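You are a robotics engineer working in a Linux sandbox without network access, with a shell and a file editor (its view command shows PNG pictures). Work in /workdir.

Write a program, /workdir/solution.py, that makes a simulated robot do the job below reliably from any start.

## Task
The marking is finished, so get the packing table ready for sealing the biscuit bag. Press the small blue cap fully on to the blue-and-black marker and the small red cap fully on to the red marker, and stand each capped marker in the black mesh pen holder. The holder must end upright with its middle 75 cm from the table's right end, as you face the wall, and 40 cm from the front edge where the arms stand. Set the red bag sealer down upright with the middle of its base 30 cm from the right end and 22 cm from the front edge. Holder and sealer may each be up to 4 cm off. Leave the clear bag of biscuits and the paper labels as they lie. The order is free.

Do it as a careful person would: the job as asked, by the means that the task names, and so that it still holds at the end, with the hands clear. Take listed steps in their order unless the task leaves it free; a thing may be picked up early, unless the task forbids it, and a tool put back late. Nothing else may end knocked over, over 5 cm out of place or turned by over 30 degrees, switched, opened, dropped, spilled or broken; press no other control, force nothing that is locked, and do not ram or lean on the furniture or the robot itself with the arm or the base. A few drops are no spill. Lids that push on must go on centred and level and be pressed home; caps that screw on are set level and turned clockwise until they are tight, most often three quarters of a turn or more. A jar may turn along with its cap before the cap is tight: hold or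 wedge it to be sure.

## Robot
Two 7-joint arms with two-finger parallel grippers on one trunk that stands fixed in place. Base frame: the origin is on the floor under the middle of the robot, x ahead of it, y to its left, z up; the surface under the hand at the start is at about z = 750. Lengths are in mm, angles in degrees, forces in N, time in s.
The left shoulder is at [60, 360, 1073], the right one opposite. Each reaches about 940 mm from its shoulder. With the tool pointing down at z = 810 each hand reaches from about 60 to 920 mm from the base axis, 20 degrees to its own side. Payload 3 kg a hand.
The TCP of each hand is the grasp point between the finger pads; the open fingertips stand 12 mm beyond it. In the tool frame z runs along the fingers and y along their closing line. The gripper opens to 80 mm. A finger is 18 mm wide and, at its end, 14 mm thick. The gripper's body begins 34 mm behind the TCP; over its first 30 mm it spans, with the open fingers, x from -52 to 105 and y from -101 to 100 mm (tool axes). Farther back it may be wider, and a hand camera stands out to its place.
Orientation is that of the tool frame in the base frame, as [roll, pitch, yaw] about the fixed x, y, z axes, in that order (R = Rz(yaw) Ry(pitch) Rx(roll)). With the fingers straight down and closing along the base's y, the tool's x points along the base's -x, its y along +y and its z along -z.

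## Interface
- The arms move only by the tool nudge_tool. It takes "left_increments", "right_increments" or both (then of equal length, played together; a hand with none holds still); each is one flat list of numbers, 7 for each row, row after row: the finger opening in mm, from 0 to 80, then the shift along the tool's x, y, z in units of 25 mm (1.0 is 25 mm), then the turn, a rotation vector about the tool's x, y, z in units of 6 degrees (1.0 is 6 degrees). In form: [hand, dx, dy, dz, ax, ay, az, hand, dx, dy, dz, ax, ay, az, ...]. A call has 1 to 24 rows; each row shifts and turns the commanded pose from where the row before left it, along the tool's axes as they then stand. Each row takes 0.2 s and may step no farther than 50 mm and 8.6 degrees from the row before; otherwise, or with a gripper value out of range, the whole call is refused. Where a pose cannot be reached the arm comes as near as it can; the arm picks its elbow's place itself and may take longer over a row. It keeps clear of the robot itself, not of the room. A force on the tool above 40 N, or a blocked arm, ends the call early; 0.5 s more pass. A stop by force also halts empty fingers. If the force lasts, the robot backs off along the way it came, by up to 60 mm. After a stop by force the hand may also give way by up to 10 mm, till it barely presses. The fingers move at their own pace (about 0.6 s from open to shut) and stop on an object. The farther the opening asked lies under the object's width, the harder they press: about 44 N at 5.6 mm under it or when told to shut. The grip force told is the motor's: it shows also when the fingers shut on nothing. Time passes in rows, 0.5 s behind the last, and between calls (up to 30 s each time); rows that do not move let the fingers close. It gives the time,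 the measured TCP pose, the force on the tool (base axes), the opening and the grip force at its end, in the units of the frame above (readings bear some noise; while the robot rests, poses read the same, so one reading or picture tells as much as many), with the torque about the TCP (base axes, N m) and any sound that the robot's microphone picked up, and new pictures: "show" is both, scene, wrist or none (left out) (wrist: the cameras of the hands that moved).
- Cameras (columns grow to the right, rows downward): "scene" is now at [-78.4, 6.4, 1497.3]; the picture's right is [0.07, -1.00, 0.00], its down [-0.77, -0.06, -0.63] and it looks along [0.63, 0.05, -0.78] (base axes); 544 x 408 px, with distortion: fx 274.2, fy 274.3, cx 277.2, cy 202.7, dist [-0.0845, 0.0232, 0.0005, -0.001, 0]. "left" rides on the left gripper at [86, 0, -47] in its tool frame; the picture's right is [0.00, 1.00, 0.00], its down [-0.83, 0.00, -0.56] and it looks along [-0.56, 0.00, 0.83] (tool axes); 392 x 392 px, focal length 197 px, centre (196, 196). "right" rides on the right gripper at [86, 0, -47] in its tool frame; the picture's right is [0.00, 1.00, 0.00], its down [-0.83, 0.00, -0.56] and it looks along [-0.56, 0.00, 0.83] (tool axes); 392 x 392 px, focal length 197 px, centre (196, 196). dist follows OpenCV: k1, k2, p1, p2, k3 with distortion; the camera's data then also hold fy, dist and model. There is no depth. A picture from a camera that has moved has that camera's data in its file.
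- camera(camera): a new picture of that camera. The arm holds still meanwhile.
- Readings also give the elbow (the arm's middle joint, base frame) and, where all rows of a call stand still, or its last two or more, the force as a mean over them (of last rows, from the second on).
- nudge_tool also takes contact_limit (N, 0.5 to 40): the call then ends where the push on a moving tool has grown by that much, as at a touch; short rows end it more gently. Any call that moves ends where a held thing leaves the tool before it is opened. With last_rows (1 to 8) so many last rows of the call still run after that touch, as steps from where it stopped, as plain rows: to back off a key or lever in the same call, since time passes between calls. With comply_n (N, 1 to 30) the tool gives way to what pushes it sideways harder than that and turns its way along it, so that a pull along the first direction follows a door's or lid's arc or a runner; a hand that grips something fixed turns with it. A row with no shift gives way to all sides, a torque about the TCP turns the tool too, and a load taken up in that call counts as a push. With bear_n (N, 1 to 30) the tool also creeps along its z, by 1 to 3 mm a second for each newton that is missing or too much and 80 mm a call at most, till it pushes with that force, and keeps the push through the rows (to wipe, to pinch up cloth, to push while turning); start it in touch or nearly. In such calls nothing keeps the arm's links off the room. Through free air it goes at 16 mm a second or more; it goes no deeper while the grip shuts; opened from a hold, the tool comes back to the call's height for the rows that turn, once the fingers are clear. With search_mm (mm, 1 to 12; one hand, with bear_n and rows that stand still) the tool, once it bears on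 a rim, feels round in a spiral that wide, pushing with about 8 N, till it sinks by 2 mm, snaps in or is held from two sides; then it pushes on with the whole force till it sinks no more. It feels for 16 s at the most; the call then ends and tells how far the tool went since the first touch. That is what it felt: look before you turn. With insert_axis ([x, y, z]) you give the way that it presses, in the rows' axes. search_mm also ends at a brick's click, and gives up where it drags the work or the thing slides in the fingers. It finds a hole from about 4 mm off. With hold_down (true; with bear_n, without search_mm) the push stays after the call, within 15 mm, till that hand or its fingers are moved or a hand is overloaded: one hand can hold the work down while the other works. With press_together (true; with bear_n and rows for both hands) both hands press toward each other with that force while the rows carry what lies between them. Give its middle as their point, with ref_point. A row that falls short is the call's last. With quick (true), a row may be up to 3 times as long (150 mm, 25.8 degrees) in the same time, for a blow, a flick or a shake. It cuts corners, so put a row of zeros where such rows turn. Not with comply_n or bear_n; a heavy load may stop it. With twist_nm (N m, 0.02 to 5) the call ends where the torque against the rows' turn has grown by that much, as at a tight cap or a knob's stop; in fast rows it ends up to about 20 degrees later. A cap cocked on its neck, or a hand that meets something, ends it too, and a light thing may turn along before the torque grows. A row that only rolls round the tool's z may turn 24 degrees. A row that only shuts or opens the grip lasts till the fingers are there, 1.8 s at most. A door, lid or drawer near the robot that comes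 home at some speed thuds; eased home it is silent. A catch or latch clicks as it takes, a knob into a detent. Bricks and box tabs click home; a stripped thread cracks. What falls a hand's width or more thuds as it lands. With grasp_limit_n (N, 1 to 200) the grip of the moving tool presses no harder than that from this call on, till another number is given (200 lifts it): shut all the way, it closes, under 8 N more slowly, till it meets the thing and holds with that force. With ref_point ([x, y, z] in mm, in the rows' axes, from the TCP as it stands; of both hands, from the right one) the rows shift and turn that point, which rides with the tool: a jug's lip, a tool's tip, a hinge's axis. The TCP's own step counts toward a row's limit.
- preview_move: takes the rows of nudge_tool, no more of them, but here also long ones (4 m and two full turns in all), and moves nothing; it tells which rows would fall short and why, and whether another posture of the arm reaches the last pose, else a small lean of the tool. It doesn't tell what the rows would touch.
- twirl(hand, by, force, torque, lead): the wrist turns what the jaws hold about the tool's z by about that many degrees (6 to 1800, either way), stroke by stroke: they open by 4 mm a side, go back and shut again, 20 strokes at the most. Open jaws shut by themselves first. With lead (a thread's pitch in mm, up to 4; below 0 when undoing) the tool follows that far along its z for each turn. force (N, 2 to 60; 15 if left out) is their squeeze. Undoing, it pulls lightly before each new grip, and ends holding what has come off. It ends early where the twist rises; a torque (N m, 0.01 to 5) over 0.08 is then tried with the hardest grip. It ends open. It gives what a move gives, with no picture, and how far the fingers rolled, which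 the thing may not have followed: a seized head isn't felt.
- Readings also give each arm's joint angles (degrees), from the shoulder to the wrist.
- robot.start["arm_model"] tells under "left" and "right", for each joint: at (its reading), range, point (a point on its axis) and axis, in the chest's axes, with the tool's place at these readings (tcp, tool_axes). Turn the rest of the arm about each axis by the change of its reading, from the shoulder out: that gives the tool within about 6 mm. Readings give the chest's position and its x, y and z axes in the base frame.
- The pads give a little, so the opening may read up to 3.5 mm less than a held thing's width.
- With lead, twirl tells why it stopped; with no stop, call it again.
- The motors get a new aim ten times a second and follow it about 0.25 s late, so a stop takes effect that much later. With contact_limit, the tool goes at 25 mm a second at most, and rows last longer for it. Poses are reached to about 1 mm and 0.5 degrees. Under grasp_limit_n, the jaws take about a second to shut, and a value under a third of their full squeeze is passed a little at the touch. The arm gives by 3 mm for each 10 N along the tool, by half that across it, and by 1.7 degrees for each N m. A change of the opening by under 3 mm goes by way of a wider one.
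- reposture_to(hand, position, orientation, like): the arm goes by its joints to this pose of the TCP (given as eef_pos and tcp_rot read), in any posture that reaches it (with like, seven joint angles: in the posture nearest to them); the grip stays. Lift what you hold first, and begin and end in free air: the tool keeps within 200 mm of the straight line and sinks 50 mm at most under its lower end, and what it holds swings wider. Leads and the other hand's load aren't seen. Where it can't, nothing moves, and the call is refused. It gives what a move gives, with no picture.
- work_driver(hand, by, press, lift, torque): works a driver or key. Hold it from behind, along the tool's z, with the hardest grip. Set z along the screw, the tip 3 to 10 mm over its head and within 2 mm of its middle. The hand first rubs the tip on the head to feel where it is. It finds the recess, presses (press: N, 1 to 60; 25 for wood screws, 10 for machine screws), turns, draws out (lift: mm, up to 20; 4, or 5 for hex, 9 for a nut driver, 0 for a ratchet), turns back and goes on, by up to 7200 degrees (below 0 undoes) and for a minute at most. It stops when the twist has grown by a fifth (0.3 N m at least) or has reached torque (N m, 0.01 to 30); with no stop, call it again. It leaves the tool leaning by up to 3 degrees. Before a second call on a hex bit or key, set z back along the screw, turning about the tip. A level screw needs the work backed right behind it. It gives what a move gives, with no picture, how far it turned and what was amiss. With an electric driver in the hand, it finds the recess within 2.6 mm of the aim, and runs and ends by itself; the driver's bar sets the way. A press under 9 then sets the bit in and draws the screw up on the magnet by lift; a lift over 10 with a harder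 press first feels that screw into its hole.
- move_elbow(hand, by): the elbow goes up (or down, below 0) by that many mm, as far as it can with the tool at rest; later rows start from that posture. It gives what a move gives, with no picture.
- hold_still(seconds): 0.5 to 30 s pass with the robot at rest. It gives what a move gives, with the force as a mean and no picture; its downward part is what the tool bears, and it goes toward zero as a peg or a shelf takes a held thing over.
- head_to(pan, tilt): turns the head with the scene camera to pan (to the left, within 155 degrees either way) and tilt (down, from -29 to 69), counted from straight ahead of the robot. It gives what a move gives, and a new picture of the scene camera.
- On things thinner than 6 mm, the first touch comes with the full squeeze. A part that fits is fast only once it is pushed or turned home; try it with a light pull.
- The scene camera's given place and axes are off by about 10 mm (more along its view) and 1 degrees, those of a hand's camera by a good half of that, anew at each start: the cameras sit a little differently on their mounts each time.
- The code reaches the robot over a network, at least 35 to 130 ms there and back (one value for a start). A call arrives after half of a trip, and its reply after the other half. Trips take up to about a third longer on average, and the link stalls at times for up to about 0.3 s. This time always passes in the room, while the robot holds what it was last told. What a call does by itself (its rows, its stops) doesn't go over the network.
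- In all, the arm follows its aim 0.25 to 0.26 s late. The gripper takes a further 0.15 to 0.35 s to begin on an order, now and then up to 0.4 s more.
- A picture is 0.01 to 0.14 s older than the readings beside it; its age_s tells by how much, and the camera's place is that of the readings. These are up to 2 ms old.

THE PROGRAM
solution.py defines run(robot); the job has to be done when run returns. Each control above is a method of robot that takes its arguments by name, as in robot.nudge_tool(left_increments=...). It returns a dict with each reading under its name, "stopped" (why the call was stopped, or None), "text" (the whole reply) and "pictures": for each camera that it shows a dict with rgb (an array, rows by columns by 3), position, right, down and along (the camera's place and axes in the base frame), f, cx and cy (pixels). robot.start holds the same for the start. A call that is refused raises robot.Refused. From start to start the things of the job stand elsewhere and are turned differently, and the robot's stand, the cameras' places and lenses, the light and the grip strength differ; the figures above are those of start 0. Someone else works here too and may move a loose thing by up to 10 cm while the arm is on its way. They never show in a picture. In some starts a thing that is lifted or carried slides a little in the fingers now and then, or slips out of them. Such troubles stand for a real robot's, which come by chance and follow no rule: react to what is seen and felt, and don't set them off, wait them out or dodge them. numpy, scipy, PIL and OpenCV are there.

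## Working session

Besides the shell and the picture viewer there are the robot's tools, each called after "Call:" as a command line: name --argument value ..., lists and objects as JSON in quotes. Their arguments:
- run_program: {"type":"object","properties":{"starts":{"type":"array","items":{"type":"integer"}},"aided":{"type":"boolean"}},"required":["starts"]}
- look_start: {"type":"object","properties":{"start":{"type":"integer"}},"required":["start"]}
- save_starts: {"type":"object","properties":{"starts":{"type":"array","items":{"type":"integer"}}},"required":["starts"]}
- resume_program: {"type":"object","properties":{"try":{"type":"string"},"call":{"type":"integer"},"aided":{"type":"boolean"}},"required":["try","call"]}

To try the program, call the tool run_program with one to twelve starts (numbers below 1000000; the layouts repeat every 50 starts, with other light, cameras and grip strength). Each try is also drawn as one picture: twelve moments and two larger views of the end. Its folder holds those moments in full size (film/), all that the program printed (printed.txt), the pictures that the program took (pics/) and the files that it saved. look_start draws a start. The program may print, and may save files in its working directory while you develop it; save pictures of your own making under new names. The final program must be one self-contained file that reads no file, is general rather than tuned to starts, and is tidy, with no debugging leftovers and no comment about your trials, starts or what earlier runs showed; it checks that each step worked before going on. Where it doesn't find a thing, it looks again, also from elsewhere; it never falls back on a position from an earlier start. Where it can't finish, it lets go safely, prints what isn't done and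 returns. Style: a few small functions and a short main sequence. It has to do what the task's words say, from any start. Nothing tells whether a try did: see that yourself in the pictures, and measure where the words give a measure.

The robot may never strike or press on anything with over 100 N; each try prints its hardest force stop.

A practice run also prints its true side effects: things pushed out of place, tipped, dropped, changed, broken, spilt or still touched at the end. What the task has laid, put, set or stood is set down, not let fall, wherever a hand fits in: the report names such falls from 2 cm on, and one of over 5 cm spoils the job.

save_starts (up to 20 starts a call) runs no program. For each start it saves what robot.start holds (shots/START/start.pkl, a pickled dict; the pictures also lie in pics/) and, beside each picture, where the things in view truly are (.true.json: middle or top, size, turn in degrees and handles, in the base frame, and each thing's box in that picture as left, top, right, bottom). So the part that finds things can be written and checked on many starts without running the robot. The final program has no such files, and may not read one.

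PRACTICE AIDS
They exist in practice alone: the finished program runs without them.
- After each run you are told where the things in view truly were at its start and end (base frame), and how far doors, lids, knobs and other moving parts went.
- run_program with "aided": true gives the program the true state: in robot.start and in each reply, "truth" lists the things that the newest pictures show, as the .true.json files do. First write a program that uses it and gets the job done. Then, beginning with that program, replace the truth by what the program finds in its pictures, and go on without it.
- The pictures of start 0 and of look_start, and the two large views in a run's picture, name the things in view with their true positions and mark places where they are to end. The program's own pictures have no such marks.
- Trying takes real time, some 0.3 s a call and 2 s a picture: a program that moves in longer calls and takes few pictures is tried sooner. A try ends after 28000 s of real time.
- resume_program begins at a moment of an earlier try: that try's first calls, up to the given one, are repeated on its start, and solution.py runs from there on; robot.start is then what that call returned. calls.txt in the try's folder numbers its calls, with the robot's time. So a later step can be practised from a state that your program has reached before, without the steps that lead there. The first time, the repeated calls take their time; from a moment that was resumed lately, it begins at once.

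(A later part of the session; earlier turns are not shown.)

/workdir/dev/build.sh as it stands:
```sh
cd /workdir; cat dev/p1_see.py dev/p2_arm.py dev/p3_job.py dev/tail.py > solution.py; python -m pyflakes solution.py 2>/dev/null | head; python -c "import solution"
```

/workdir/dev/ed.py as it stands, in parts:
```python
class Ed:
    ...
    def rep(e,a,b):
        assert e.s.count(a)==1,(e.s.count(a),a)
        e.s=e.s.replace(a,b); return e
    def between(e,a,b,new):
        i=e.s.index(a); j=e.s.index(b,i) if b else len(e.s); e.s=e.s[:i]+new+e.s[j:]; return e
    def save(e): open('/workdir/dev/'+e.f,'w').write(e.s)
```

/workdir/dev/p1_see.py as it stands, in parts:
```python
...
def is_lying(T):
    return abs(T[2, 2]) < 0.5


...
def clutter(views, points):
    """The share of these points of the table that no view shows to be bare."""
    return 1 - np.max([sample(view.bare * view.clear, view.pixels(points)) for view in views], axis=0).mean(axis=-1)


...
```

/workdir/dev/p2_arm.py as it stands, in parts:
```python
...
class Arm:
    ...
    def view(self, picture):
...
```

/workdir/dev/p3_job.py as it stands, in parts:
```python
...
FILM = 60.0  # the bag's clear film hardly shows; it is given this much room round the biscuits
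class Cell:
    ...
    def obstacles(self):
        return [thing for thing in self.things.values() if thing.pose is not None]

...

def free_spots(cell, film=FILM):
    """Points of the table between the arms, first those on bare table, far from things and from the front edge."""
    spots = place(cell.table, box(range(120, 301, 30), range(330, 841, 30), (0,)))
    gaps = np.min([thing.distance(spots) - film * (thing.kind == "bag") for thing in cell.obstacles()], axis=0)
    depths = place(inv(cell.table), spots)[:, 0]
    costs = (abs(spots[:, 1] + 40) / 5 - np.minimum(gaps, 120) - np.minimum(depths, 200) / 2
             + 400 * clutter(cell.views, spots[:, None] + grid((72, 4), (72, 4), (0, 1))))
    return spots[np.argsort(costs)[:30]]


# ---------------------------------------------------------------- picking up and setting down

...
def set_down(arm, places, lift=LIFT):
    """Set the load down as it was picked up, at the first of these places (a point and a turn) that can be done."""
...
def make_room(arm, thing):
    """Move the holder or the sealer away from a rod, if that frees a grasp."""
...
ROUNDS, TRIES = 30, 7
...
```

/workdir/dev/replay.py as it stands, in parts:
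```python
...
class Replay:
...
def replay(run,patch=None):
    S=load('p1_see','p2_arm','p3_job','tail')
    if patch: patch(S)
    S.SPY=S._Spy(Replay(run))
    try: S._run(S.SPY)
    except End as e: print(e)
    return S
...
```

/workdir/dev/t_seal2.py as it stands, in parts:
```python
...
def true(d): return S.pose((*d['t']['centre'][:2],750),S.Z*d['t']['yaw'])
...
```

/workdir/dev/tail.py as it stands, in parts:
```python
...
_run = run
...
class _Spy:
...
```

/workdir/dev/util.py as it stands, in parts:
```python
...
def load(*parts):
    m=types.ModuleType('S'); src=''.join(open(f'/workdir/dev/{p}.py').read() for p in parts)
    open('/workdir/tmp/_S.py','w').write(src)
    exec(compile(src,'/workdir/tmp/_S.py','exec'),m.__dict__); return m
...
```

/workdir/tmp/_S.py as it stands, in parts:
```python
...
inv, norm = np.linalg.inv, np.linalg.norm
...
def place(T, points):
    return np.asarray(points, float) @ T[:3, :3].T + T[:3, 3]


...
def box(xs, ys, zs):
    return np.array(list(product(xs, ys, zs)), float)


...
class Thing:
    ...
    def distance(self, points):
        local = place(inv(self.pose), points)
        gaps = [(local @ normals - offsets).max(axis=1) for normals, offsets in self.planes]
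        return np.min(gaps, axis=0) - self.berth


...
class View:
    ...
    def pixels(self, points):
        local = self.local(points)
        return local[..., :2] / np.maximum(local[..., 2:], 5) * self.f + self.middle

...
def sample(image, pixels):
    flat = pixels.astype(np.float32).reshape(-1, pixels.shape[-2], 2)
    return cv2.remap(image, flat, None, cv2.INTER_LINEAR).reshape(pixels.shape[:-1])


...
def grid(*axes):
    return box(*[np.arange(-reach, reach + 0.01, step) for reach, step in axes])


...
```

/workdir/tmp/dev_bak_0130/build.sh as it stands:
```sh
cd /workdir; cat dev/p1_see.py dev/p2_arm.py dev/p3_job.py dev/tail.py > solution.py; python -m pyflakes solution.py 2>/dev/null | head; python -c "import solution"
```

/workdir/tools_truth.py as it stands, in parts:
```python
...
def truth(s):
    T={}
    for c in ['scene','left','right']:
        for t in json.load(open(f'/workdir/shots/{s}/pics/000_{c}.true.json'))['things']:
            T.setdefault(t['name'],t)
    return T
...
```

```bash
cd /workdir; sed -n 330,600p dev/p3_job.py; cat dev/final.py; cat dev/ed.py; cat dev/t_stand.py
```

```text
def handy_places(arm, thing):
    """Free spots, each with a turn, at which this arm could take the thing for its work."""
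    def awkward(spot, turn):
        return min((awkwardness(arm, G) for G in grasps(thing, shifted(thing.pose, spot, turn) @ thing.pose)[:4]
                    if arm.can_do([raised(G, HOVER), G], 15, JAWS[thing.kind], [thing, arm.other])), default=np.inf)

    places = list(product(free_spots(arm.cell)[:20:2], range(-150, 181, 30)))
    costs = [awkward(spot, turn) + number / 6 for number, (spot, turn) in enumerate(places)]
    return [places[number] for number in np.argsort(costs) if costs[number] < np.inf]


def make_handy(arm, thing):
    """Move a rod that the arm cannot take as it lies to a better place, or else make room round it."""
    places = handy_places(arm, thing)
    for wanted, helper in product([places[:1], places[4:5], []] if places else [], (arm, arm.other)):
        moves = [np.eye(4)] + [shifted(thing.pose, spot, turn) for spot, turn in wanted]
        lay_down(helper)
        stand_by(helper.other)
        with suppress(NoWay):
            pick(helper, thing, True, lambda G: [raised(move @ G, 45) for move in moves])
        if helper.load:
            return set_down(helper, places)
    return make_room(arm, thing)


def make_room(arm, thing):
    """Move the holder or the sealer away from a rod, if that frees a grasp."""
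    def free_grasps(without):
        return sum(arm.can_do([raised(G, HOVER), G], 4, JAWS[thing.kind], [thing, arm.other, without])
                   for G in grasps(thing, thing.pose) + grasps(thing, thing.pose, True))

    big = max((None, arm.cell.things["holder"], arm.cell.things["sealer"]), key=free_grasps)
    if big is None:
        raise Setback(f"the {thing.name} cannot be reached")
    away = heading(big.pose[:3, 3] - thing.pose[:3, 3])
    spots = [big.pose[:3, 3] + pose(turn=Z * (away + turn))[:3, 0] * 110 for turn in (0, 40, -40, 80, -80)]
    carry(arm.cell, big, sorted(spots, key=lambda spot: max(0, norm(spot[:2]) - 820)))


def fetch(arm, thing):
    """Have a marker or a cap in this hand, gripped so that it can be worked with."""
    for _ in range(3):
        if arm.load is thing:
            return
        lay_down(arm)
        stand_by(arm.other)
        try:
            pick(arm, thing)
        except NoWay:
            make_handy(arm, thing)
    if arm.load is not thing:
        raise Setback(f"the {thing.name} cannot be reached")


# ---------------------------------------------------------------- capping and standing a marker

STAND_OFF = 44.0
# Sideways shifts with which the cap is offered, in the marker's frame; both are measured anew at each (0, 0).
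OFFERS = ((0, 0), (0, 2), (0, -2), (0, 0), (1.8, 1), (-1.8, -1), (1.8, -1), (-1.8, 1), (0, 0), (0, 3.8), (0, -3.8))


def cap_hand(cell, marker_pose, roll, gap, aside=(0, 0)):
    """The left hand's pose that puts the cap this far before its seat on the marker."""
    return marker_pose @ pose((*aside, gap), Z * roll) @ SEATED @ inv(cell.left.hold)


def meet(cell):
    """Bring marker and cap face to face, low over free table, the hands crossed; returns the roll between them."""
    left, right = cell.left, cell.right
    for margin, height, spot, roll in product((25, 8), (85, 150), free_spots(cell, film=0), (-90, 90)):
        T = aimed(spot + Z * height, Y + Z, Z)
        mine = T @ inv(right.hold)
        way = [cap_hand(cell, T, roll, *at) for at in ((STAND_OFF + 30,), side_view(roll), (STAND_OFF,), (-10,))]
        if (right.can_do([mine, mine @ pose(Z * -50)], margin, 25, [left])
                and left.can_do(way, margin, 10, [right])):
            with suppress(NoWay):
                left.reach([way])
                right.reach([[mine]])
                return roll
    raise NoWay("no room to bring the hands together")


def side_view(roll):
    return 32, (-36, -30 * np.sign(roll))


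def measure_holds(cell, roll, afresh):
    """Each hand's camera shows how the other one's rod sits between the fingers.

    The cap shows less well, so how it was picked up still counts, unless it is to be measured afresh.
    """
    left, right = cell.left, cell.right
    marker_views = []
    for at in (side_view(roll), (STAND_OFF,)):
        left.move(cap_hand(cell, right.pose @ right.hold, roll, *at))
        own = left.look()
        marker_views.append(own.relative_to(right.pose))
    cap_views = [view.relative_to(left.pose) for view in (own, right.look())]
    before = right.hold, left.hold
    right.hold = find_hold(right.load.shape, marker_views, right.hold, (16, 6), 21)
    DBG('hold', right, before[0])
    seen = find_hold(left.load.shape, cap_views, left.hold, (8, 10), 12 if afresh else 0)
    if not afresh:
        seen[0, 3] = (seen[0, 3] + left.hold[0, 3]) / 2
    left.hold = seen
    DBG('hold', left, before[1])


def gap_left(cell):
    """How far the cap still is from its seat."""
    return (inv(cell.right.pose @ cell.right.hold) @ cell.left.pose @ cell.left.hold)[2, 3] - CAP_SEAT


def press_cap_on(cell, roll):
    """Feel the tip into the cap and press until it snaps home; returns whether it did."""
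    left, right = cell.left, cell.right
    cell.snapped = False
    for number, aside in enumerate(OFFERS):
        if aside == (0, 0):
            measure_holds(cell, roll, number > 0 or is_lying(left.taken_at @ left.hold))
        marker = right.pose @ right.hold
        left.settle(cap_hand(cell, marker, roll, 30, aside))
        if not left.move(cap_hand(cell, marker, roll, 16, aside), 2, contact_limit=3) or gap_left(cell) < 19:
            for force in (13, 10):
                left.move(cap_hand(cell, marker, roll, -14, aside), 2, contact_limit=force)
                DBG('press', left, aside, gap_left(cell), cell.snapped)
                if cell.snapped and abs(left.read("force") @ marker[:3, 2]) > 8:
                    break
        if cell.snapped:
            left.move(pose(marker[:3, 2] * abs(left.read("force") @ marker[:3, 2]) / 3) @ left.pose)
            return True
        DBG('miss', left, aside, gap_left(cell))
        left.move(cap_hand(cell, marker, roll, 34, aside), 8)
    return False


def cap_marker(cell, marker, cap):
    """Put a marker's cap on, and leave the marker hanging by its cap from the left hand."""
    left, right = cell.left, cell.right
    for arm, thing in ((right, marker), (left, cap)) * 2:
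        fetch(arm, thing)
    if left.load is not cap:
        raise Setback("the hands keep getting in each other's way")
    stand_by(right)
    if not press_cap_on(cell, meet(cell)):
        if is_lying(left.taken_at @ left.hold):
            left.hold = left.hold @ END_FOR_END
        raise Setback(f"the {cap.name} did not go on")
    marker.set_capped(True)
    right.load = None
    left.load, left.hold = marker, centred(left.hold @ inv(SEATED))
    left.taken_at = hand_down(left.pose[:3, 3], -90, -55)
    right.set_fingers(26)
    right.move(right.pose @ pose(Z * -50))


def ways_in(cell):
    """For each free corner of the holder: poses of the marker above the rim, and leaning in that corner."""
    left, holder = cell.left, cell.things["holder"].pose
    toward = left.shoulder - holder[:3, 3]
    feet = [holder @ pose(turn=Z * corner) @ pose((21, 0, HOLDER_FLOOR + 0.8), Y * 11) for corner in range(45, 360, 90)]
    feet = [T for T in feet if all(apart(T @ pose(Z * TIP), other.pose) > 30 for other in cell.stowed())]
    ways = []
    for slant, foot, roll in product((0, 16), feet, range(0, 360, 30)):
        above = pose(turn=np.cross(Z, toward) / norm(toward[:2]) * slant) @ foot
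        above[:3, 3] = foot[:3, 3] + Z * 108
        way = [T @ pose(Z * TIP, Z * roll) for T in (above, foot)]
        ways.append((slant + awkwardness(left, way[1] @ inv(left.hold)), way))
    return [way for _, way in sorted(ways, key=lambda pair: pair[0])]


def side_look(cell):
    """A view of the holder and of the marker above it, from the right hand and along the left one's closing line."""
    line, holder = cell.left.pose[:3, 1], cell.things["holder"].pose[:3, 3]
    yaw = heading(line * np.sign(line @ (holder - cell.right.shoulder)))
    cell.right.opening = OPEN
    cell.right.reach([[hand_down(holder + place(pose(turn=Z * (yaw + off)), (-back, 0, up)), yaw + off, pitch)]
                      for off, (back, up, pitch) in product((0, -20, 20, -40, 40, -60, 60),
                                                            ((230, 300, 25), (260, 380, 20), (320, 400, 25)))])
    return cell.right.look()


def stand_marker(cell, marker):
    """Lower the marker that hangs from the left hand into the holder and let it go."""
    left, holder = cell.left, cell.things["holder"]
    for _ in range(4):
        stand_by(cell.right)
        ways = ways_in(cell)
        way = ways[left.reach([[T @ inv(left.hold) for T in way] for way in ways], [holder])]
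        before, hold, views = holder.pose, left.hold, [side_look(cell), left.look()]
        sight(cell, holder, views)
        left.hold = find_hold(marker.shape, [view.relative_to(left.pose) for view in views], hold, (6, 10), 48)
        DBG('hold', left, hold)
        if apart(before, holder.pose) > 10 or apart(hold, left.hold) > 10:
            continue
        above, goal = (pose(holder.pose[:3, 3] - before[:3, 3]) @ T @ inv(left.hold) for T in way)
        left.settle(above, 2)
        high = touch_down(left, goal, 2)
        DBG('floor', left, high)
        if abs(high) < 13:
            marker.in_holder = inv(holder.pose) @ left.pose @ left.hold
            let_go(left)
            if not shows_in_holder(cell, marker, [cell.right.look(), left.look()], needed=1):
                raise Setback(f"the {marker.name} is not seen in the holder")
            return
        left.move(above)
    raise Setback(f"the {marker.name} did not go into the holder")


# ---------------------------------------------------------------- the job

ROUNDS, TRIES = 30, 7


def do(cell, thing):
    if thing.kind != "marker":
        return carry(cell, thing, [cell.goal(thing)])
    if thing.capped:
        fetch(cell.left, thing)
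    else:
        cap_marker(cell, thing, cell.things[f"{thing.colour} cap"])
    return stand_marker(cell, thing)


def undone(cell):
    """The things that are not yet as they should be, in the order of the work."""
    def in_place(thing):
        if thing.kind == "marker":
            return thing.in_holder is not None
        return thing.pose is not None and norm(thing.pose[:3, 3] - cell.goal(thing)) < 24

    things = [cell.things[name] for name in ("holder", "blue marker", "red marker", "sealer")]
    return [thing for thing in things if not in_place(thing)]


def recover(cell):
    for arm in (cell.left, cell.right):
        lay_down(arm)
        with suppress(cell.robot.Refused):
            withdraw(arm)


def run(robot):
    cell, tries, troubled = Cell(robot), Counter(), False
    DBG('cell', cell)
    for _ in range(ROUNDS):
        try:
            if troubled:
                recover(cell)
                troubled = False
            survey(cell)
            work = [thing for thing in undone(cell) if tries[thing] < TRIES]
            if not work:
                break
            for thing in sorted(work, key=lambda thing: tries[thing] // 3):
                tries[thing] += 1
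                do(cell, thing)
        except (Setback, robot.Refused) as setback:
            DBG('setback', cell.left, setback)
            troubled = True
    if troubled:
        with suppress(Setback, robot.Refused):
            recover(cell)
    left_over = ", ".join(thing.name for thing in undone(cell))
    print(f"Not done: {left_over}." if left_over else "The table is ready.")
"""Build the clean solution.py from the three parts."""
import re
src = "".join(open(f"/workdir/dev/{p}.py").read() for p in ("p1_see", "p2_arm", "p3_job"))
lines = [l for l in src.splitlines() if not re.match(r"\s*(DBG\(|[a-z_]+\.dbg = |before = right\.hold, left\.hold$)", l)]
src = "\n".join(lines).rstrip() + "\n"
src = src.replace(" as setback:", ":")
open("/workdir/solution.py", "w").write(src)
class Ed:
    def __init__(e,f): e.f=f; e.s=open('/workdir/dev/'+f).read()
    def rep(e,a,b):
        assert e.s.count(a)==1,(e.s.count(a),a)
        e.s=e.s.replace(a,b); return e
    def between(e,a,b,new):
        i=e.s.index(a); j=e.s.index(b,i) if b else len(e.s); e.s=e.s[:i]+new+e.s[j:]; return e
    def save(e): open('/workdir/dev/'+e.f,'w').write(e.s)
"""first surveys with the present code: errors, and the score of a lying cap against the standing one"""
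from replay import *
class Done(BaseException): pass
def go(run):
    s=int(run.split('start')[-1])%50
    S=load('p1_see','p2_arm','p3_job','tail'); T=truth(s); c=np.array(T['packing table']['top'])-[340,670,0]
    W={n:np.array(T[NAMES[n]]['centre'][:2]) for n in ('sealer','holder')}
    for n,p in (('red marker',(185,420)),('blue marker',(55,750)),('red cap',(220,470)),('blue cap',(250,770))): W[n]=c[:2]+p
    ft=S.fit_on_table; C={}
    def fit(thing,views,T):
        r=ft(thing,views,T); C.setdefault(thing.name,[]).append((S.is_lying(r[0]),r[1],min(r[2],40))); return r
    def do(cell,thing):
        e=max(float(S.norm(cell.things[n].pose[:2,3]-W[n])) for n in W)
        rat=[[round(max([s**p*k for l,s,k in C[n] if l],default=0)/max(s**p*k for l,s,k in C[n] if not l),2) for p in (1,2)] for n in ('red cap','blue cap')]
        lab=c+[220,857,0]; ring=S.grid((32,4),(32,4),(0,1))
        print(run[12:],round(e),np.ravel(rat).tolist(),*[round(float(S.clutter(cell.views,p+ring)),2) for p in (lab,c+[120,600,0],c+[300,880,0],c+[120,880,0])],flush=True); raise Done
    S.do=do; S.fit_on_table=fit; S.DBG=lambda *a:None; S.SPY=S._Spy(Replay(run))
    try: S._run(S.SPY)
    except Done: pass
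    except End as e: print(run,e)
runs=[r for g in sys.argv[3:] for r in sorted(glob.glob(g))]
for run in runs[int(sys.argv[1])::int(sys.argv[2])]: go(run)
```

```bash
cd /workdir/dev; export OMP_NUM_THREADS=1 OPENBLAS_NUM_THREADS=1; cp -r /workdir/dev /workdir/tmp/dev_bak_0320; python - <<'E'
import json,glob
f=sorted(glob.glob('/workdir/shots/0/pics/*scene*.true.json')+glob.glob('/workdir/shots/0/*scene*.true.json'))[0]
d=json.load(open(f))
for t in (d if isinstance(d,list) else d.get('things',d)):
    if 'label' in str(t): print(t)
E
cat replay.py; ls ../runs | tail -12
```

```text
{'name': 'sticky label', 'centre': [619.0, 287.0, 752.0], 'size': [45.0, 17.0, 3.0], 'yaw': -59.0, 'tilt': 0, 'foot_top_z': [750.0, 754.0], 'box': [207, 173, 219, 180]}
from util import *
class End(BaseException): pass
class Replay:
    class Refused(Exception): pass
    def __init__(s,run):
        s.start,s.log=pickle.load(open(run+'/log.pkl','rb')); s.n=0
    def __getattr__(s,name):
        def call(**kw):
            if s.n>=len(s.log): raise End(f'log ends; next {name}')
            n,k,r=s.log[s.n]; s.n+=1
            if n!=name or set(k)!=set(kw): raise End(f'diverged at {s.n}: {n} {list(k)} vs {name} {list(kw)}')
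            return r
        return call
def replay(run,patch=None):
    S=load('p1_see','p2_arm','p3_job','tail')
    if patch: patch(S)
    S.SPY=S._Spy(Replay(run))
    try: S._run(S.SPY)
    except End as e: print(e)
    return S
if __name__=='__main__': replay(sys.argv[1])
033_start637871
033_start893488
034_start116705
034_start248702
034_start281928
034_start442225
034_start45314
034_start503713
034_start553708
034_start601785
034_start689787
034_start998106
```

```bash
cd /workdir/dev; export OMP_NUM_THREADS=1 OPENBLAS_NUM_THREADS=1; cat > t_label.py <<'E'
"""cost of free spots near the label, on first surveys"""
from replay import *
class Done(BaseException): pass
def go(run):
    s=int(run.split('start')[-1])%50
    S=load('p1_see','p2_arm','p3_job','tail'); T=truth(s); c=np.array(T['packing table']['top'])-[340,670,0]
    def do(cell,thing):
        lab=np.array(T['sticky label']['centre']) if 'sticky label' in T else c+[220,857,0]
        lab[2]=750
        out=[]
        for p in (lab,c+[120,600,0],c+[300,880,0],c+[120,880,0],c+[130,330,0]):
            pts=p+S.grid((32,4),(32,4),(0,1))
            b=np.array([S.sample(v.bare*v.clear,v.pixels(pts)) for v in cell.views]); cl=np.array([S.sample(v.clear,v.pixels(pts)) for v in cell.views])
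            out.append((round(float(1-b.max(0).mean()),3),round(float((cl-b).sum()/cl.sum()),3)))
        sp=S.free_spots(cell); d=S.norm(sp[:,:2]-lab[:2],axis=1)
        for n in ('blue marker','blue cap'): cell.things[n].pose=None
        sp=S.free_spots(cell); d2=S.norm(sp[:,:2]-lab[:2],axis=1)
        print(run[12:],out,'near label:',np.flatnonzero(d<75).tolist(),np.flatnonzero(d2<75).tolist(),flush=True); raise Done
    S.do=do; S.DBG=lambda *a:None; S.SPY=S._Spy(Replay(run))
    try: S._run(S.SPY)
    except Done: pass
    except End as e: print(run,e)
runs=[r for g in sys.argv[3:] for r in sorted(glob.glob(g))]
for run in runs[int(sys.argv[1])::int(sys.argv[2])]: go(run)
E
(python t_label.py 0 2 '../runs/034_*' '../runs/033_*' & python t_label.py 1 2 '../runs/034_*' '../runs/033_*'; wait) 2>&1 | cut -c1-220
```

```text
start116705 [(0.028, 0.041), (0.0, 0.0), (0.0, 0.0), (0.0, 0.0), (0.0, 0.0)] near label: [8, 10, 16, 17, 19, 26] [5, 7, 8, 12, 15, 22, 23, 25]
start248702 [(0.04, 0.053), (0.0, 0.0), (0.47, 0.53), (0.0, 0.0), (0.0, 0.0)] near label: [0, 5, 7, 10, 14, 19] [0, 5, 6, 10, 12, 15, 18, 22]
start442225 [(0.032, 0.053), (0.0, 0.0), (0.041, 0.066), (0.0, 0.0), (0.0, 0.0)] near label: [2, 4, 8, 13, 14, 19, 22] [1, 4, 5, 6, 12, 13, 14, 15, 26]
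start281928 [(0.032, 0.042), (0.0, 0.0), (0.0, 0.0), (0.0, 0.0), (0.0, 0.0)] near label: [2, 6, 8, 13, 14, 19] [2, 3, 8, 9, 15, 19]
start45314 [(0.027, 0.042), (0.0, 0.0), (0.048, 0.057), (0.0, 0.0), (0.0, 0.0)] near label: [0, 1, 5, 7, 10, 12, 16, 21, 23, 25] [1, 2, 3, 8, 9, 10, 11, 17, 20, 25]
start503713 [(0.027, 0.041), (0.0, 0.0), (0.167, 0.174), (0.0, 0.0), (0.0, 0.0)] near label: [1, 5, 11, 12, 18, 23] [0, 2, 3, 7, 8, 14, 19, 24, 25]
start553708 [(0.025, 0.039), (0.0, 0.0), (0.0, 0.0), (0.0, 0.0), (0.0, 0.0)] near label: [3, 7, 9, 11, 12, 18, 19, 29] [0, 2, 3, 8, 9, 14, 15, 16, 24]
start601785 [(0.025, 0.04), (0.0, 0.0), (0.273, 0.278), (0.0, 0.0), (0.0, 0.0)] near label: [5, 9, 15, 22, 25] [2, 6, 15, 17, 18, 20, 29]
start689787 [(0.033, 0.045), (0.0, 0.0), (0.0, 0.0), (0.0, 0.0), (0.0, 0.0)] near label: [3, 8, 13, 14, 16, 21, 22, 27] [2, 3, 4, 7, 9, 17, 18, 19, 27]
start998106 [(0.009, 0.034), (0.0, 0.001), (0.0, 0.003), (0.0, 0.0), (0.0, 0.0)] near label: [0, 3, 6, 7, 8, 10, 13, 20, 21, 25] [0, 2, 3, 6, 7, 11, 12, 13, 16, 23, 24]
start282773 [(0.019, 0.033), (0.0, 0.001), (0.149, 0.207), (0.0, 0.0), (0.0, 0.0)] near label: [0, 3, 9, 10, 14, 16, 23] [0, 1, 6, 10, 12, 16, 18, 20]
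start307634 [(0.041, 0.081), (0.0, 0.0), (0.341, 0.506), (0.0, 0.0), (0.0, 0.0)] near label: [0, 3, 4, 29] [0, 4, 5, 22]
start332581 [(0.028, 0.042), (0.0, 0.0), (0.048, 0.051), (0.0, 0.0), (0.0, 0.0)] near label: [4, 9, 12, 15, 20, 21] [0, 5, 12, 13, 14, 15, 23]
start335869 [(0.016, 0.036), (0.0, 0.0), (0.154, 0.163), (0.0, 0.0), (0.0, 0.0)] near label: [7, 13, 18, 22, 25, 29] [4, 8, 9, 16, 20, 21, 22]
start345520 [(0.026, 0.04), (0.0, 0.0), (0.632, 0.646), (0.0, 0.0), (0.0, 0.0)] near label: [2, 4, 9, 11, 12] [2, 5, 8, 12, 14, 15, 23]
start483974 [(0.023, 0.068), (0.0, 0.0), (0.041, 0.072), (0.0, 0.0), (0.0, 0.0)] near label: [8, 14, 21, 23, 26, 28] [5, 7, 15, 16, 25, 29]
start499509 [(0.025, 0.04), (0.0, 0.001), (0.0, 0.0), (0.0, 0.0), (0.0, 0.0)] near label: [0, 2, 7, 8, 9, 12] [0, 1, 5, 9, 10, 13, 23]
start523854 [(0.023, 0.039), (0.0, 0.0), (0.0, 0.0), (0.0, 0.0), (0.0, 0.0)] near label: [2, 5, 7, 8, 9, 16, 18, 24, 27] [0, 2, 3, 6, 7, 12, 13, 14, 22, 28]
start637871 [(0.051, 0.08), (0.0, 0.002), (0.0, 0.018), (0.0, 0.0), (0.0, 0.0)] near label: [3, 7, 13, 15, 23] [0, 4, 10, 15, 23]
start893488 [(0.051, 0.072), (0.0, 0.0), (0.0, 0.002), (0.0, 0.0), (0.0, 0.0)] near label: [0, 1, 2, 5, 6, 7, 14, 20, 25, 26] [0, 2, 3, 4, 6, 7, 8, 11, 13, 16, 18]
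```

```bash
cd /workdir/dev; export OMP_NUM_THREADS=1 OPENBLAS_NUM_THREADS=1; python - <<'E'
from ed import Ed
Ed('p1_see.py').rep('''    """The share of these points of the table that no view shows to be bare."""
    return 1 - np.max([sample(view.bare * view.clear, view.pixels(points)) for view in views], axis=0).mean(axis=-1)
''','''    """The share of these points of the table that the views do not show to be bare."""
    seen = sum(sample(view.clear, view.pixels(points)) for view in views)
    bare = sum(sample(view.bare * view.clear, view.pixels(points)) for view in views)
    return 1 - (bare / (seen + 1e-9)).mean(axis=-1)
''').save()
Ed('p3_job.py').rep('''    costs = (abs(spots[:, 1] + 40) / 5 - np.minimum(gaps, 120) - np.minimum(depths, 200) / 2
             + 400 * clutter(cell.views, spots[:, None] + grid((72, 4), (72, 4), (0, 1))))
''','''    near, around = (clutter(cell.views, spots[:, None] + grid((reach, 4), (reach, 4), (0, 1))) for reach in (48, 72))
    costs = (abs(spots[:, 1] + 40) / 5 - np.minimum(gaps, 120) - np.minimum(depths, 200) / 2
             + 400 * around + 70 * (near > 0.006))
''').rep('''        if helper.load:
            return set_down(helper, places)
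''','''        if helper.load:
            if helper is not arm or is_lying(helper.taken_at @ helper.hold):  # a standing cap is gripped as for work
                set_down(helper, places)
            return
''').rep('''    return make_room(arm, thing)
''','''    make_room(arm, thing)
''').rep('ROUNDS, TRIES = 30, 7','ROUNDS, TRIES = 50, 15').save()
E
(python t_label.py 0 2 '../runs/034_*' & python t_label.py 1 2 '../runs/034_*'; wait) 2>&1 | sed 's/\[(.*)\]//' | cut -c1-220; cat kin.py | head -70
```

```text
start248702  near label: [2, 5, 17, 22, 28, 29] [2, 6, 16, 22, 25, 26]
start116705  near label: [10, 11, 16, 29] [4, 11, 17, 27, 28]
start442225  near label: [4, 9, 12, 28] [4, 7, 13, 25, 29]
start281928  near label: [6, 9, 22, 27] [6, 10, 23, 26]
start503713  near label: [20, 25, 27, 29] [18, 21, 23, 28, 29]
start45314  near label: [2, 6, 7, 20, 24] [2, 7, 8, 20, 23, 24, 28, 29]
start553708  near label: [7, 9, 12, 24, 28] [0, 8, 13, 25, 26, 28]
start601785  near label: [7, 9, 19, 23, 28] [7, 10, 17, 21, 26, 29]
start998106  near label: [4, 6, 17, 21, 22, 23, 28] [4, 7, 15, 18, 21, 23, 24, 27, 28]
start689787  near label: [10, 11, 15, 24, 28] [2, 11, 16, 25, 26, 28]
"""kinematic dry run of the planner: python kin.py first last [shift seed lying]"""
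from util import *
from scipy.spatial.transform import Rotation as Rot
import traceback
S=load('p1_see','p2_arm','p3_job')
class Fake:
    class Refused(Exception): pass
    def __init__(f,s,W):
        f.start=pickle.load(open(f'/workdir/shots/{s}/start.pkl','rb')); f.r=dict(f.start); f.r['text']='heard: snap'; f.rows=0; f.W=W
    def nudge_tool(f,**kw):
        f.r=dict(f.r); f.r['stopped']=None
        for arm in (f.cell.left,f.cell.right):
            rows=kw.get(arm.side+'_increments')
            if not rows: continue
            T=arm.pose; q=arm.read('joint angles')
            for row in np.reshape(rows,(-1,7)):
                assert S.norm(row[1:4])*25<=50.01 and S.norm(row[4:])*6<=8.6,row
                T=T@S.pose(row[1:4]*25,row[4:]*6); q2=arm.solve(T,q); f.rows+=1
                if q2 is None: f.bad.append((arm.side,T[:3,3].round(),q.round(),traceback.extract_stack()[-5].name)); q2=q
                q=q2
            h=arm.side
            f.r[h+'_eef_pos']=T[:3,3]; f.r[h+'_tcp_rot']=Rot.from_matrix(T[:3,:3]).as_euler('xyz',True); f.r[h+'_joint angles']=q
            w=row[0]
            if w==0:
                near=[t for t in f.cell.things.values() if t.pose is not None and t.name in S.WORK]
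                w=arm.load.width if arm.load else min(near,key=lambda t:t.distance(T[None,:3,3])[0]).width
            f.r[h+'_gripper_width']=w; f.r[h+'_force']=[0,0,-9]
        return f.r
    def reposture_to(f,hand,position,orientation,like):
        f.r=dict(f.r); arm=getattr(f.cell,hand); T=S.hand_down(position); q=np.array(like)
        q=arm.trace(S.glide(arm.chain(q)[0],T),q)[-1]
        f.r[hand+'_eef_pos']=position; f.r[hand+'_tcp_rot']=orientation; f.r[hand+'_joint angles']=q; return f.r
    def camera(f,camera): return {'pictures':{camera:None}}
def world(s,rng,shift,lying=0):
    T=truth(s); c=np.array(T['packing table']['top'])-[340,670,0]
    W={'table':S.pose(c),'bag':S.pose(c+[194,618,0])}
    for n in ('sealer','holder'):
        t=T[NAMES[n]]; W[n]=S.pose((*t['centre'][:2],750),S.Z*t['yaw'])
    W['red marker']=S.lying(c+[185,420,0],0); W['blue marker']=S.lying(c+[55,750,0],180)
    W['red cap']=S.aimed(c+[220,470,13.5],-S.Z,S.X); W['blue cap']=S.aimed(c+[250,770,13.5],-S.Z,S.X)
    note=''; capped=set()
    if shift:
        th=S.known_things()
        for n in W:
            if n in th: th[n].pose=W[n]
        n=rng.choice(S.WORK[2:] if lying else S.WORK)
        if lying and 'marker' in n and rng.random()<.6: capped.add(n)
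        while True:
            a=rng.uniform(0,6.3); d=np.array([np.cos(a),np.sin(a),0])*rng.uniform(.5,1)*shift
            P=S.pose(W[n][:3,3]+d,S.Z*rng.uniform(-30,30))@S.pose(-W[n][:3,3])@W[n]
            if lying: P=S.lying(P[:3,3],rng.uniform(0,360))
            pts=S.place(P,th[n].filling)
            if P[0,3]-c[0]>40 and all(th[m].distance(pts).min()>15 for m in W if m not in (n,'table')): break
        W[n]=P; note=f'{n} {(P[:2,3]-c[:2]).round()} {S.heading(P[:2,2]):.0f} {capped or ""}'
    return W,note,capped
def dry(s,shift=0,seed=0,lying=0):
    W,note,capped=world(s,np.random.default_rng(s+100*seed),shift,lying)
    f=Fake(s,W); f.bad=[]; notes=[]
    def dbg(tag,arm,*a):
        if tag=='cell': f.cell=arm
        if tag=='setback': notes.append(f"SB {a[0]} "+'>'.join(x.name for x in traceback.extract_tb(a[0].__traceback__)[1:]))
    S.DBG=dbg
    S.find=lambda th,*a:S.on_table(th,th.pose) if th.pose is not None else W[th.name]
    S.find_table=lambda v:W['table']; S.find_biscuits=lambda *a:W['bag']
    S.Arm.view=lambda *a:types.SimpleNamespace(relative_to=lambda T:None); S.Arm.calibrate=lambda *a:None
    S.find_hold=lambda shape,views,hold,*a:hold; S.cord_crosses=lambda *a:s in (16,38)
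    S.touch_down=lambda arm,goal,force:(arm.move(goal),0)[1]
    S.shows_in_holder=lambda cell,m,v,needed=2:m.in_holder is not None
    S.coloured=lambda t,*a:float(t.name in capped)
    S.clutter=lambda v,p:np.zeros(p.shape[:-2])
```

```bash
cd /workdir/dev; export OMP_NUM_THREADS=1 OPENBLAS_NUM_THREADS=1; sed -i "s/'near label:',np.flatnonzero(d<75).tolist(),np.flatnonzero(d2<75).tolist()/'dist to label:',d[:12].round().astype(int).tolist(),d2[:12].round().astype(int).tolist()/" t_label.py
(python t_label.py 0 2 '../runs/034_*' & python t_label.py 1 2 '../runs/034_*'; wait) 2>&1 | sed 's/\[(.*)\]//' | cut -c1-220
```

```text
start116705  dist to label: [525, 527, 413, 525, 383, 530, 354, 80, 495, 535, 51, 73] [525, 527, 413, 525, 51, 383, 530, 354, 80, 495, 535, 73]
start248702  dist to label: [523, 525, 72, 528, 381, 59, 102, 352, 533, 84, 523, 83] [523, 525, 72, 102, 528, 381, 59, 352, 533, 83, 84, 523]
start442225  dist to label: [526, 527, 527, 385, 69, 530, 356, 499, 529, 55, 85, 497] [526, 527, 527, 385, 69, 98, 530, 55, 356, 499, 529, 85]
start281928  dist to label: [411, 523, 524, 523, 441, 382, 69, 527, 353, 57, 493, 99] [411, 523, 524, 523, 441, 382, 69, 99, 527, 353, 57, 493]
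start45314  dist to label: [523, 525, 73, 381, 528, 352, 60, 50, 79, 103, 533, 493] [523, 525, 73, 103, 381, 528, 352, 60, 50, 79, 533, 493]
start503713  dist to label: [528, 525, 499, 523, 523, 410, 440, 525, 469, 75, 528, 381] [528, 525, 499, 75, 523, 523, 105, 410, 440, 525, 469, 528]
start553708  dist to label: [526, 526, 414, 82, 528, 528, 384, 72, 499, 52, 531, 355] [52, 526, 526, 82, 414, 528, 528, 384, 72, 101, 499, 531]
start601785  dist to label: [522, 522, 524, 380, 527, 524, 351, 72, 532, 59, 102, 322] [522, 522, 524, 380, 527, 524, 351, 72, 532, 102, 59, 322]
start689787  dist to label: [529, 525, 523, 523, 411, 499, 80, 525, 440, 470, 51, 72] [529, 525, 51, 523, 523, 411, 499, 80, 525, 440, 470, 72]
start998106  dist to label: [523, 523, 525, 78, 74, 528, 61, 104, 493, 533, 525, 493] [523, 523, 525, 104, 74, 78, 528, 61, 493, 533, 85, 525]
```

```bash
cd /workdir/dev; export OMP_NUM_THREADS=1 OPENBLAS_NUM_THREADS=1; python - <<'E'
from ed import Ed
Ed('p3_job.py').between('def free_spots(','# ---------------------------------------------------------------- picking','''def free_spots(cell, touching=True):
    """Points of the table between the arms, first those on bare table, far from things and from the front edge.

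    Film and labels count for more where something is going to touch the table.
    """
    spots = place(cell.table, box(range(120, 301, 30), range(330, 841, 30), (0,)))
    gaps = [thing.distance(spots) - FILM * (touching and thing.kind == "bag") for thing in cell.obstacles()]
    depths = place(inv(cell.table), spots)[:, 0]
    near, around = (clutter(cell.views, spots[:, None] + grid((reach, 4), (reach, 4), (0, 1))) for reach in (48, 72))
    costs = (abs(spots[:, 1] + 40) / 5 - np.min(gaps, axis=0).clip(max=120) - depths.clip(max=200) / 2
             + 400 * around + 70 * touching * (near > 0.006))
    return spots[np.argsort(costs)[:30]]


''').rep('free_spots(cell, film=0)','free_spots(cell, touching=False)').save()
E
sh build.sh; python replay.py ../runs/032_start9925 | tail -3; sed -n 70,100p kin.py; (timeout 560 python kin.py 0 19 > ../tmp/k1.txt & timeout 560 python kin.py 20 39 > ../tmp/k2.txt; wait); cat ../tmp/k1.txt ../tmp/k2.txt | cut -c1-160
```

```text
diverged at 91: nudge_tool ['right_increments'] vs nudge_tool ['left_increments']
    S.clutter=lambda v,p:np.zeros(p.shape[:-2])
    def press(cell,roll):
        S.measure_holds(cell,roll,False); m=cell.right.pose@cell.right.hold
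        cell.left.move(S.cap_hand(cell,m,roll,0)); notes.append((m[:3,3]-W['table'][:3,3]).round().astype(int).tolist()); return True
    S.press_cap_on=press
    if not hasattr(S,'_mh'): S._mh=S.make_handy
    S.make_handy=lambda arm,th:(notes.append('handy '+th.name),S._mh(arm,th))
    S.print=lambda *a:notes.append(' '.join(map(str,a)))
    t0=time.time()
    try: S.run(f)
    except Exception as e: notes.append('EXC '+repr(e)+' '+'>'.join(f'{x.name}:{x.lineno}' for x in traceback.extract_tb(e.__traceback__)[2:]))
    print(s,note,notes[:6],notes[-1] if len(notes)>6 else '',f.rows,f'{time.time()-t0:.0f}s',f.bad[:1] or '',flush=True)
if __name__=='__main__':
    a=[int(x) for x in sys.argv[1:]]+[0,0,0]
    for s in range(a[0],a[1]): dry(s,a[2],a[3],a[4])
0  [[240, 810, 85], [210, 420, 85], 'The table is ready.']  613 6s 
1  [[210, 810, 85], [210, 420, 85], 'The table is ready.']  634 6s 
2  [[240, 810, 85], [180, 420, 85], 'The table is ready.']  619 6s 
3  [[240, 810, 85], [210, 420, 85], 'The table is ready.']  617 8s 
4  [[240, 810, 85], [210, 420, 85], 'The table is ready.']  627 8s 
5  [[240, 810, 85], [210, 420, 85], 'The table is ready.']  627 8s 
6  [[240, 810, 85], [180, 420, 85], 'The table is ready.']  626 7s 
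7  [[240, 810, 85], [210, 420, 85], 'The table is ready.']  633 6s 
8  [[240, 810, 85], [210, 420, 85], 'The table is ready.']  632 7s 
9  [[240, 810, 85], [210, 810, 150], 'The table is ready.']  632 7s 
10  [[240, 810, 85], [180, 420, 85], 'The table is ready.']  625 6s 
11  [[240, 810, 85], [210, 810, 85], 'The table is ready.']  628 6s 
12  [[240, 810, 85], [210, 810, 85], 'The table is ready.']  624 6s 
13  [[210, 810, 85], [210, 420, 85], 'The table is ready.']  622 9s 
14  [[240, 810, 85], [240, 810, 85], 'The table is ready.']  639 9s 
15  [[240, 810, 85], [210, 420, 85], 'The table is ready.']  624 8s 
16  [[240, 810, 85], [210, 420, 85], 'The table is ready.']  624 7s 
17  [[240, 810, 85], [210, 420, 85], 'The table is ready.']  617 6s 
18  [[240, 810, 85], [210, 420, 85], 'The table is ready.']  609 7s 
20  [[240, 810, 85], [210, 810, 85], 'The table is ready.']  634 7s 
21  [[240, 810, 85], [210, 420, 85], 'The table is ready.']  627 7s 
22  [[210, 810, 85], [180, 420, 85], 'The table is ready.']  629 6s 
23  [[210, 810, 85], [180, 420, 85], 'The table is ready.']  618 8s 
24  [[240, 810, 85], [210, 420, 85], 'The table is ready.']  630 6s 
25  [[240, 810, 85], [210, 420, 85], 'The table is ready.']  621 7s 
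26  [[240, 810, 85], [180, 420, 85], 'The table is ready.']  642 6s 
27  [[240, 810, 85], [180, 390, 85], 'The table is ready.']  640 11s 
28  [[240, 810, 85], [180, 420, 85], 'The table is ready.']  616 6s 
29  [[240, 810, 85], [210, 810, 85], 'The table is ready.']  625 5s 
30  [[240, 810, 85], [180, 420, 85], 'The table is ready.']  632 8s 
31  [[240, 810, 85], [270, 450, 85], 'The table is ready.']  619 6s 
32  [[240, 810, 85], [210, 840, 85], 'The table is ready.']  649 10s 
33  [[240, 810, 85], [210, 420, 85], 'The table is ready.']  616 10s 
34  [[240, 810, 85], [210, 810, 85], 'The table is ready.']  638 8s 
35  [[210, 810, 85], [180, 420, 85], 'The table is ready.']  634 7s 
36  [[240, 810, 85], [240, 810, 85], 'The table is ready.']  619 6s 
37  [[240, 810, 85], [210, 420, 85], 'The table is ready.']  623 8s 
38  [[240, 810, 85], [240, 810, 85], 'The table is ready.']  650 6s 
```

```bash
cd /workdir/dev; export OMP_NUM_THREADS=1 OPENBLAS_NUM_THREADS=1; cat > t_old.py <<'E'
from replay import *
def patch(S):
    S.clutter=lambda views,points:1-np.max([S.sample(v.bare*v.clear,v.pixels(points)) for v in views],axis=0).mean(axis=-1)
    S.DBG=lambda *a:None
replay(sys.argv[1],patch)
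E
python t_old.py ../runs/032_start9925 | tail -3; python kin.py 19 20; python kin.py 39 40; (timeout 400 python kin.py 0 10 100 1 1 > ../tmp/k1.txt & timeout 400 python kin.py 10 20 100 2 0 > ../tmp/k2.txt; wait); cat ../tmp/k1.txt ../tmp/k2.txt | cut -c1-260
```

```text
The table is ready.
19  [[240, 810, 85], [210, 420, 85], 'The table is ready.']  612 5s 
39  [[240, 810, 85], [240, 810, 85], 'The table is ready.']  615 5s 
0 red cap [131. 468.] -1  [[240, 810, 85], [210, 390, 85], 'The table is ready.']  670 7s 
1 red marker [203. 343.] -28 {np.str_('red marker')} [[210, 810, 85], 'handy red marker', 'The table is ready.']  601 12s 
2 red marker [246. 372.] 87 {np.str_('red marker')} [[240, 810, 85], 'The table is ready.']  515 14s 
3 blue cap [259. 828.] -51  [[240, 840, 85], [210, 420, 85], 'The table is ready.']  698 11s 
4 blue cap [229. 713.] 135  [[270, 330, 85], [210, 420, 85], 'The table is ready.']  691 17s 
5 red marker [247. 463.] 74  [[240, 810, 85], [180, 420, 85], 'The table is ready.']  628 12s 
6 blue cap [304. 784.] -13  ['handy blue cap', [270, 780, 150], [180, 420, 85], 'The table is ready.']  901 35s 
7 blue marker [ 63. 811.] 39 {np.str_('blue marker')} [[210, 420, 85], 'The table is ready.']  504 6s 
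8 blue marker [105. 796.] 27  [[240, 810, 85], [210, 420, 85], 'The table is ready.']  628 9s 
9 blue cap [299. 697.] -144  ['handy blue cap', [240, 810, 150], [210, 810, 150], 'The table is ready.']  732 25s 
10 holder [287. 879.] 0  [[240, 810, 85], [180, 420, 85], 'The table is ready.']  628 6s 
11 sealer [381. 463.] 0  [[240, 810, 85], [210, 810, 85], 'The table is ready.']  633 9s 
12 sealer [300. 331.] 0  [[240, 810, 85], [120, 450, 85], 'The table is ready.']  625 6s 
13 holder [328. 846.] 0  [[240, 810, 85], [210, 420, 85], 'The table is ready.']  614 6s 
14 sealer [303. 328.] 0  [[240, 810, 85], 'handy red marker', [210, 810, 85], 'The table is ready.']  737 44s 
15 red cap [167. 462.] 0  [[240, 810, 85], [210, 420, 85], 'The table is ready.']  624 8s 
16 red cap [174. 383.] 0  [[240, 810, 85], [210, 420, 85], 'The table is ready.']  634 9s 
17 blue cap [198. 850.] 0  [[240, 810, 85], [210, 420, 85], 'The table is ready.']  615 8s 
18 red marker [112. 367.] 8  [[210, 810, 85], [210, 420, 85], 'The table is ready.']  606 8s 
19 sealer [336. 368.] 0  [[240, 810, 85], [150, 420, 85], 'The table is ready.']  617 11s 
```

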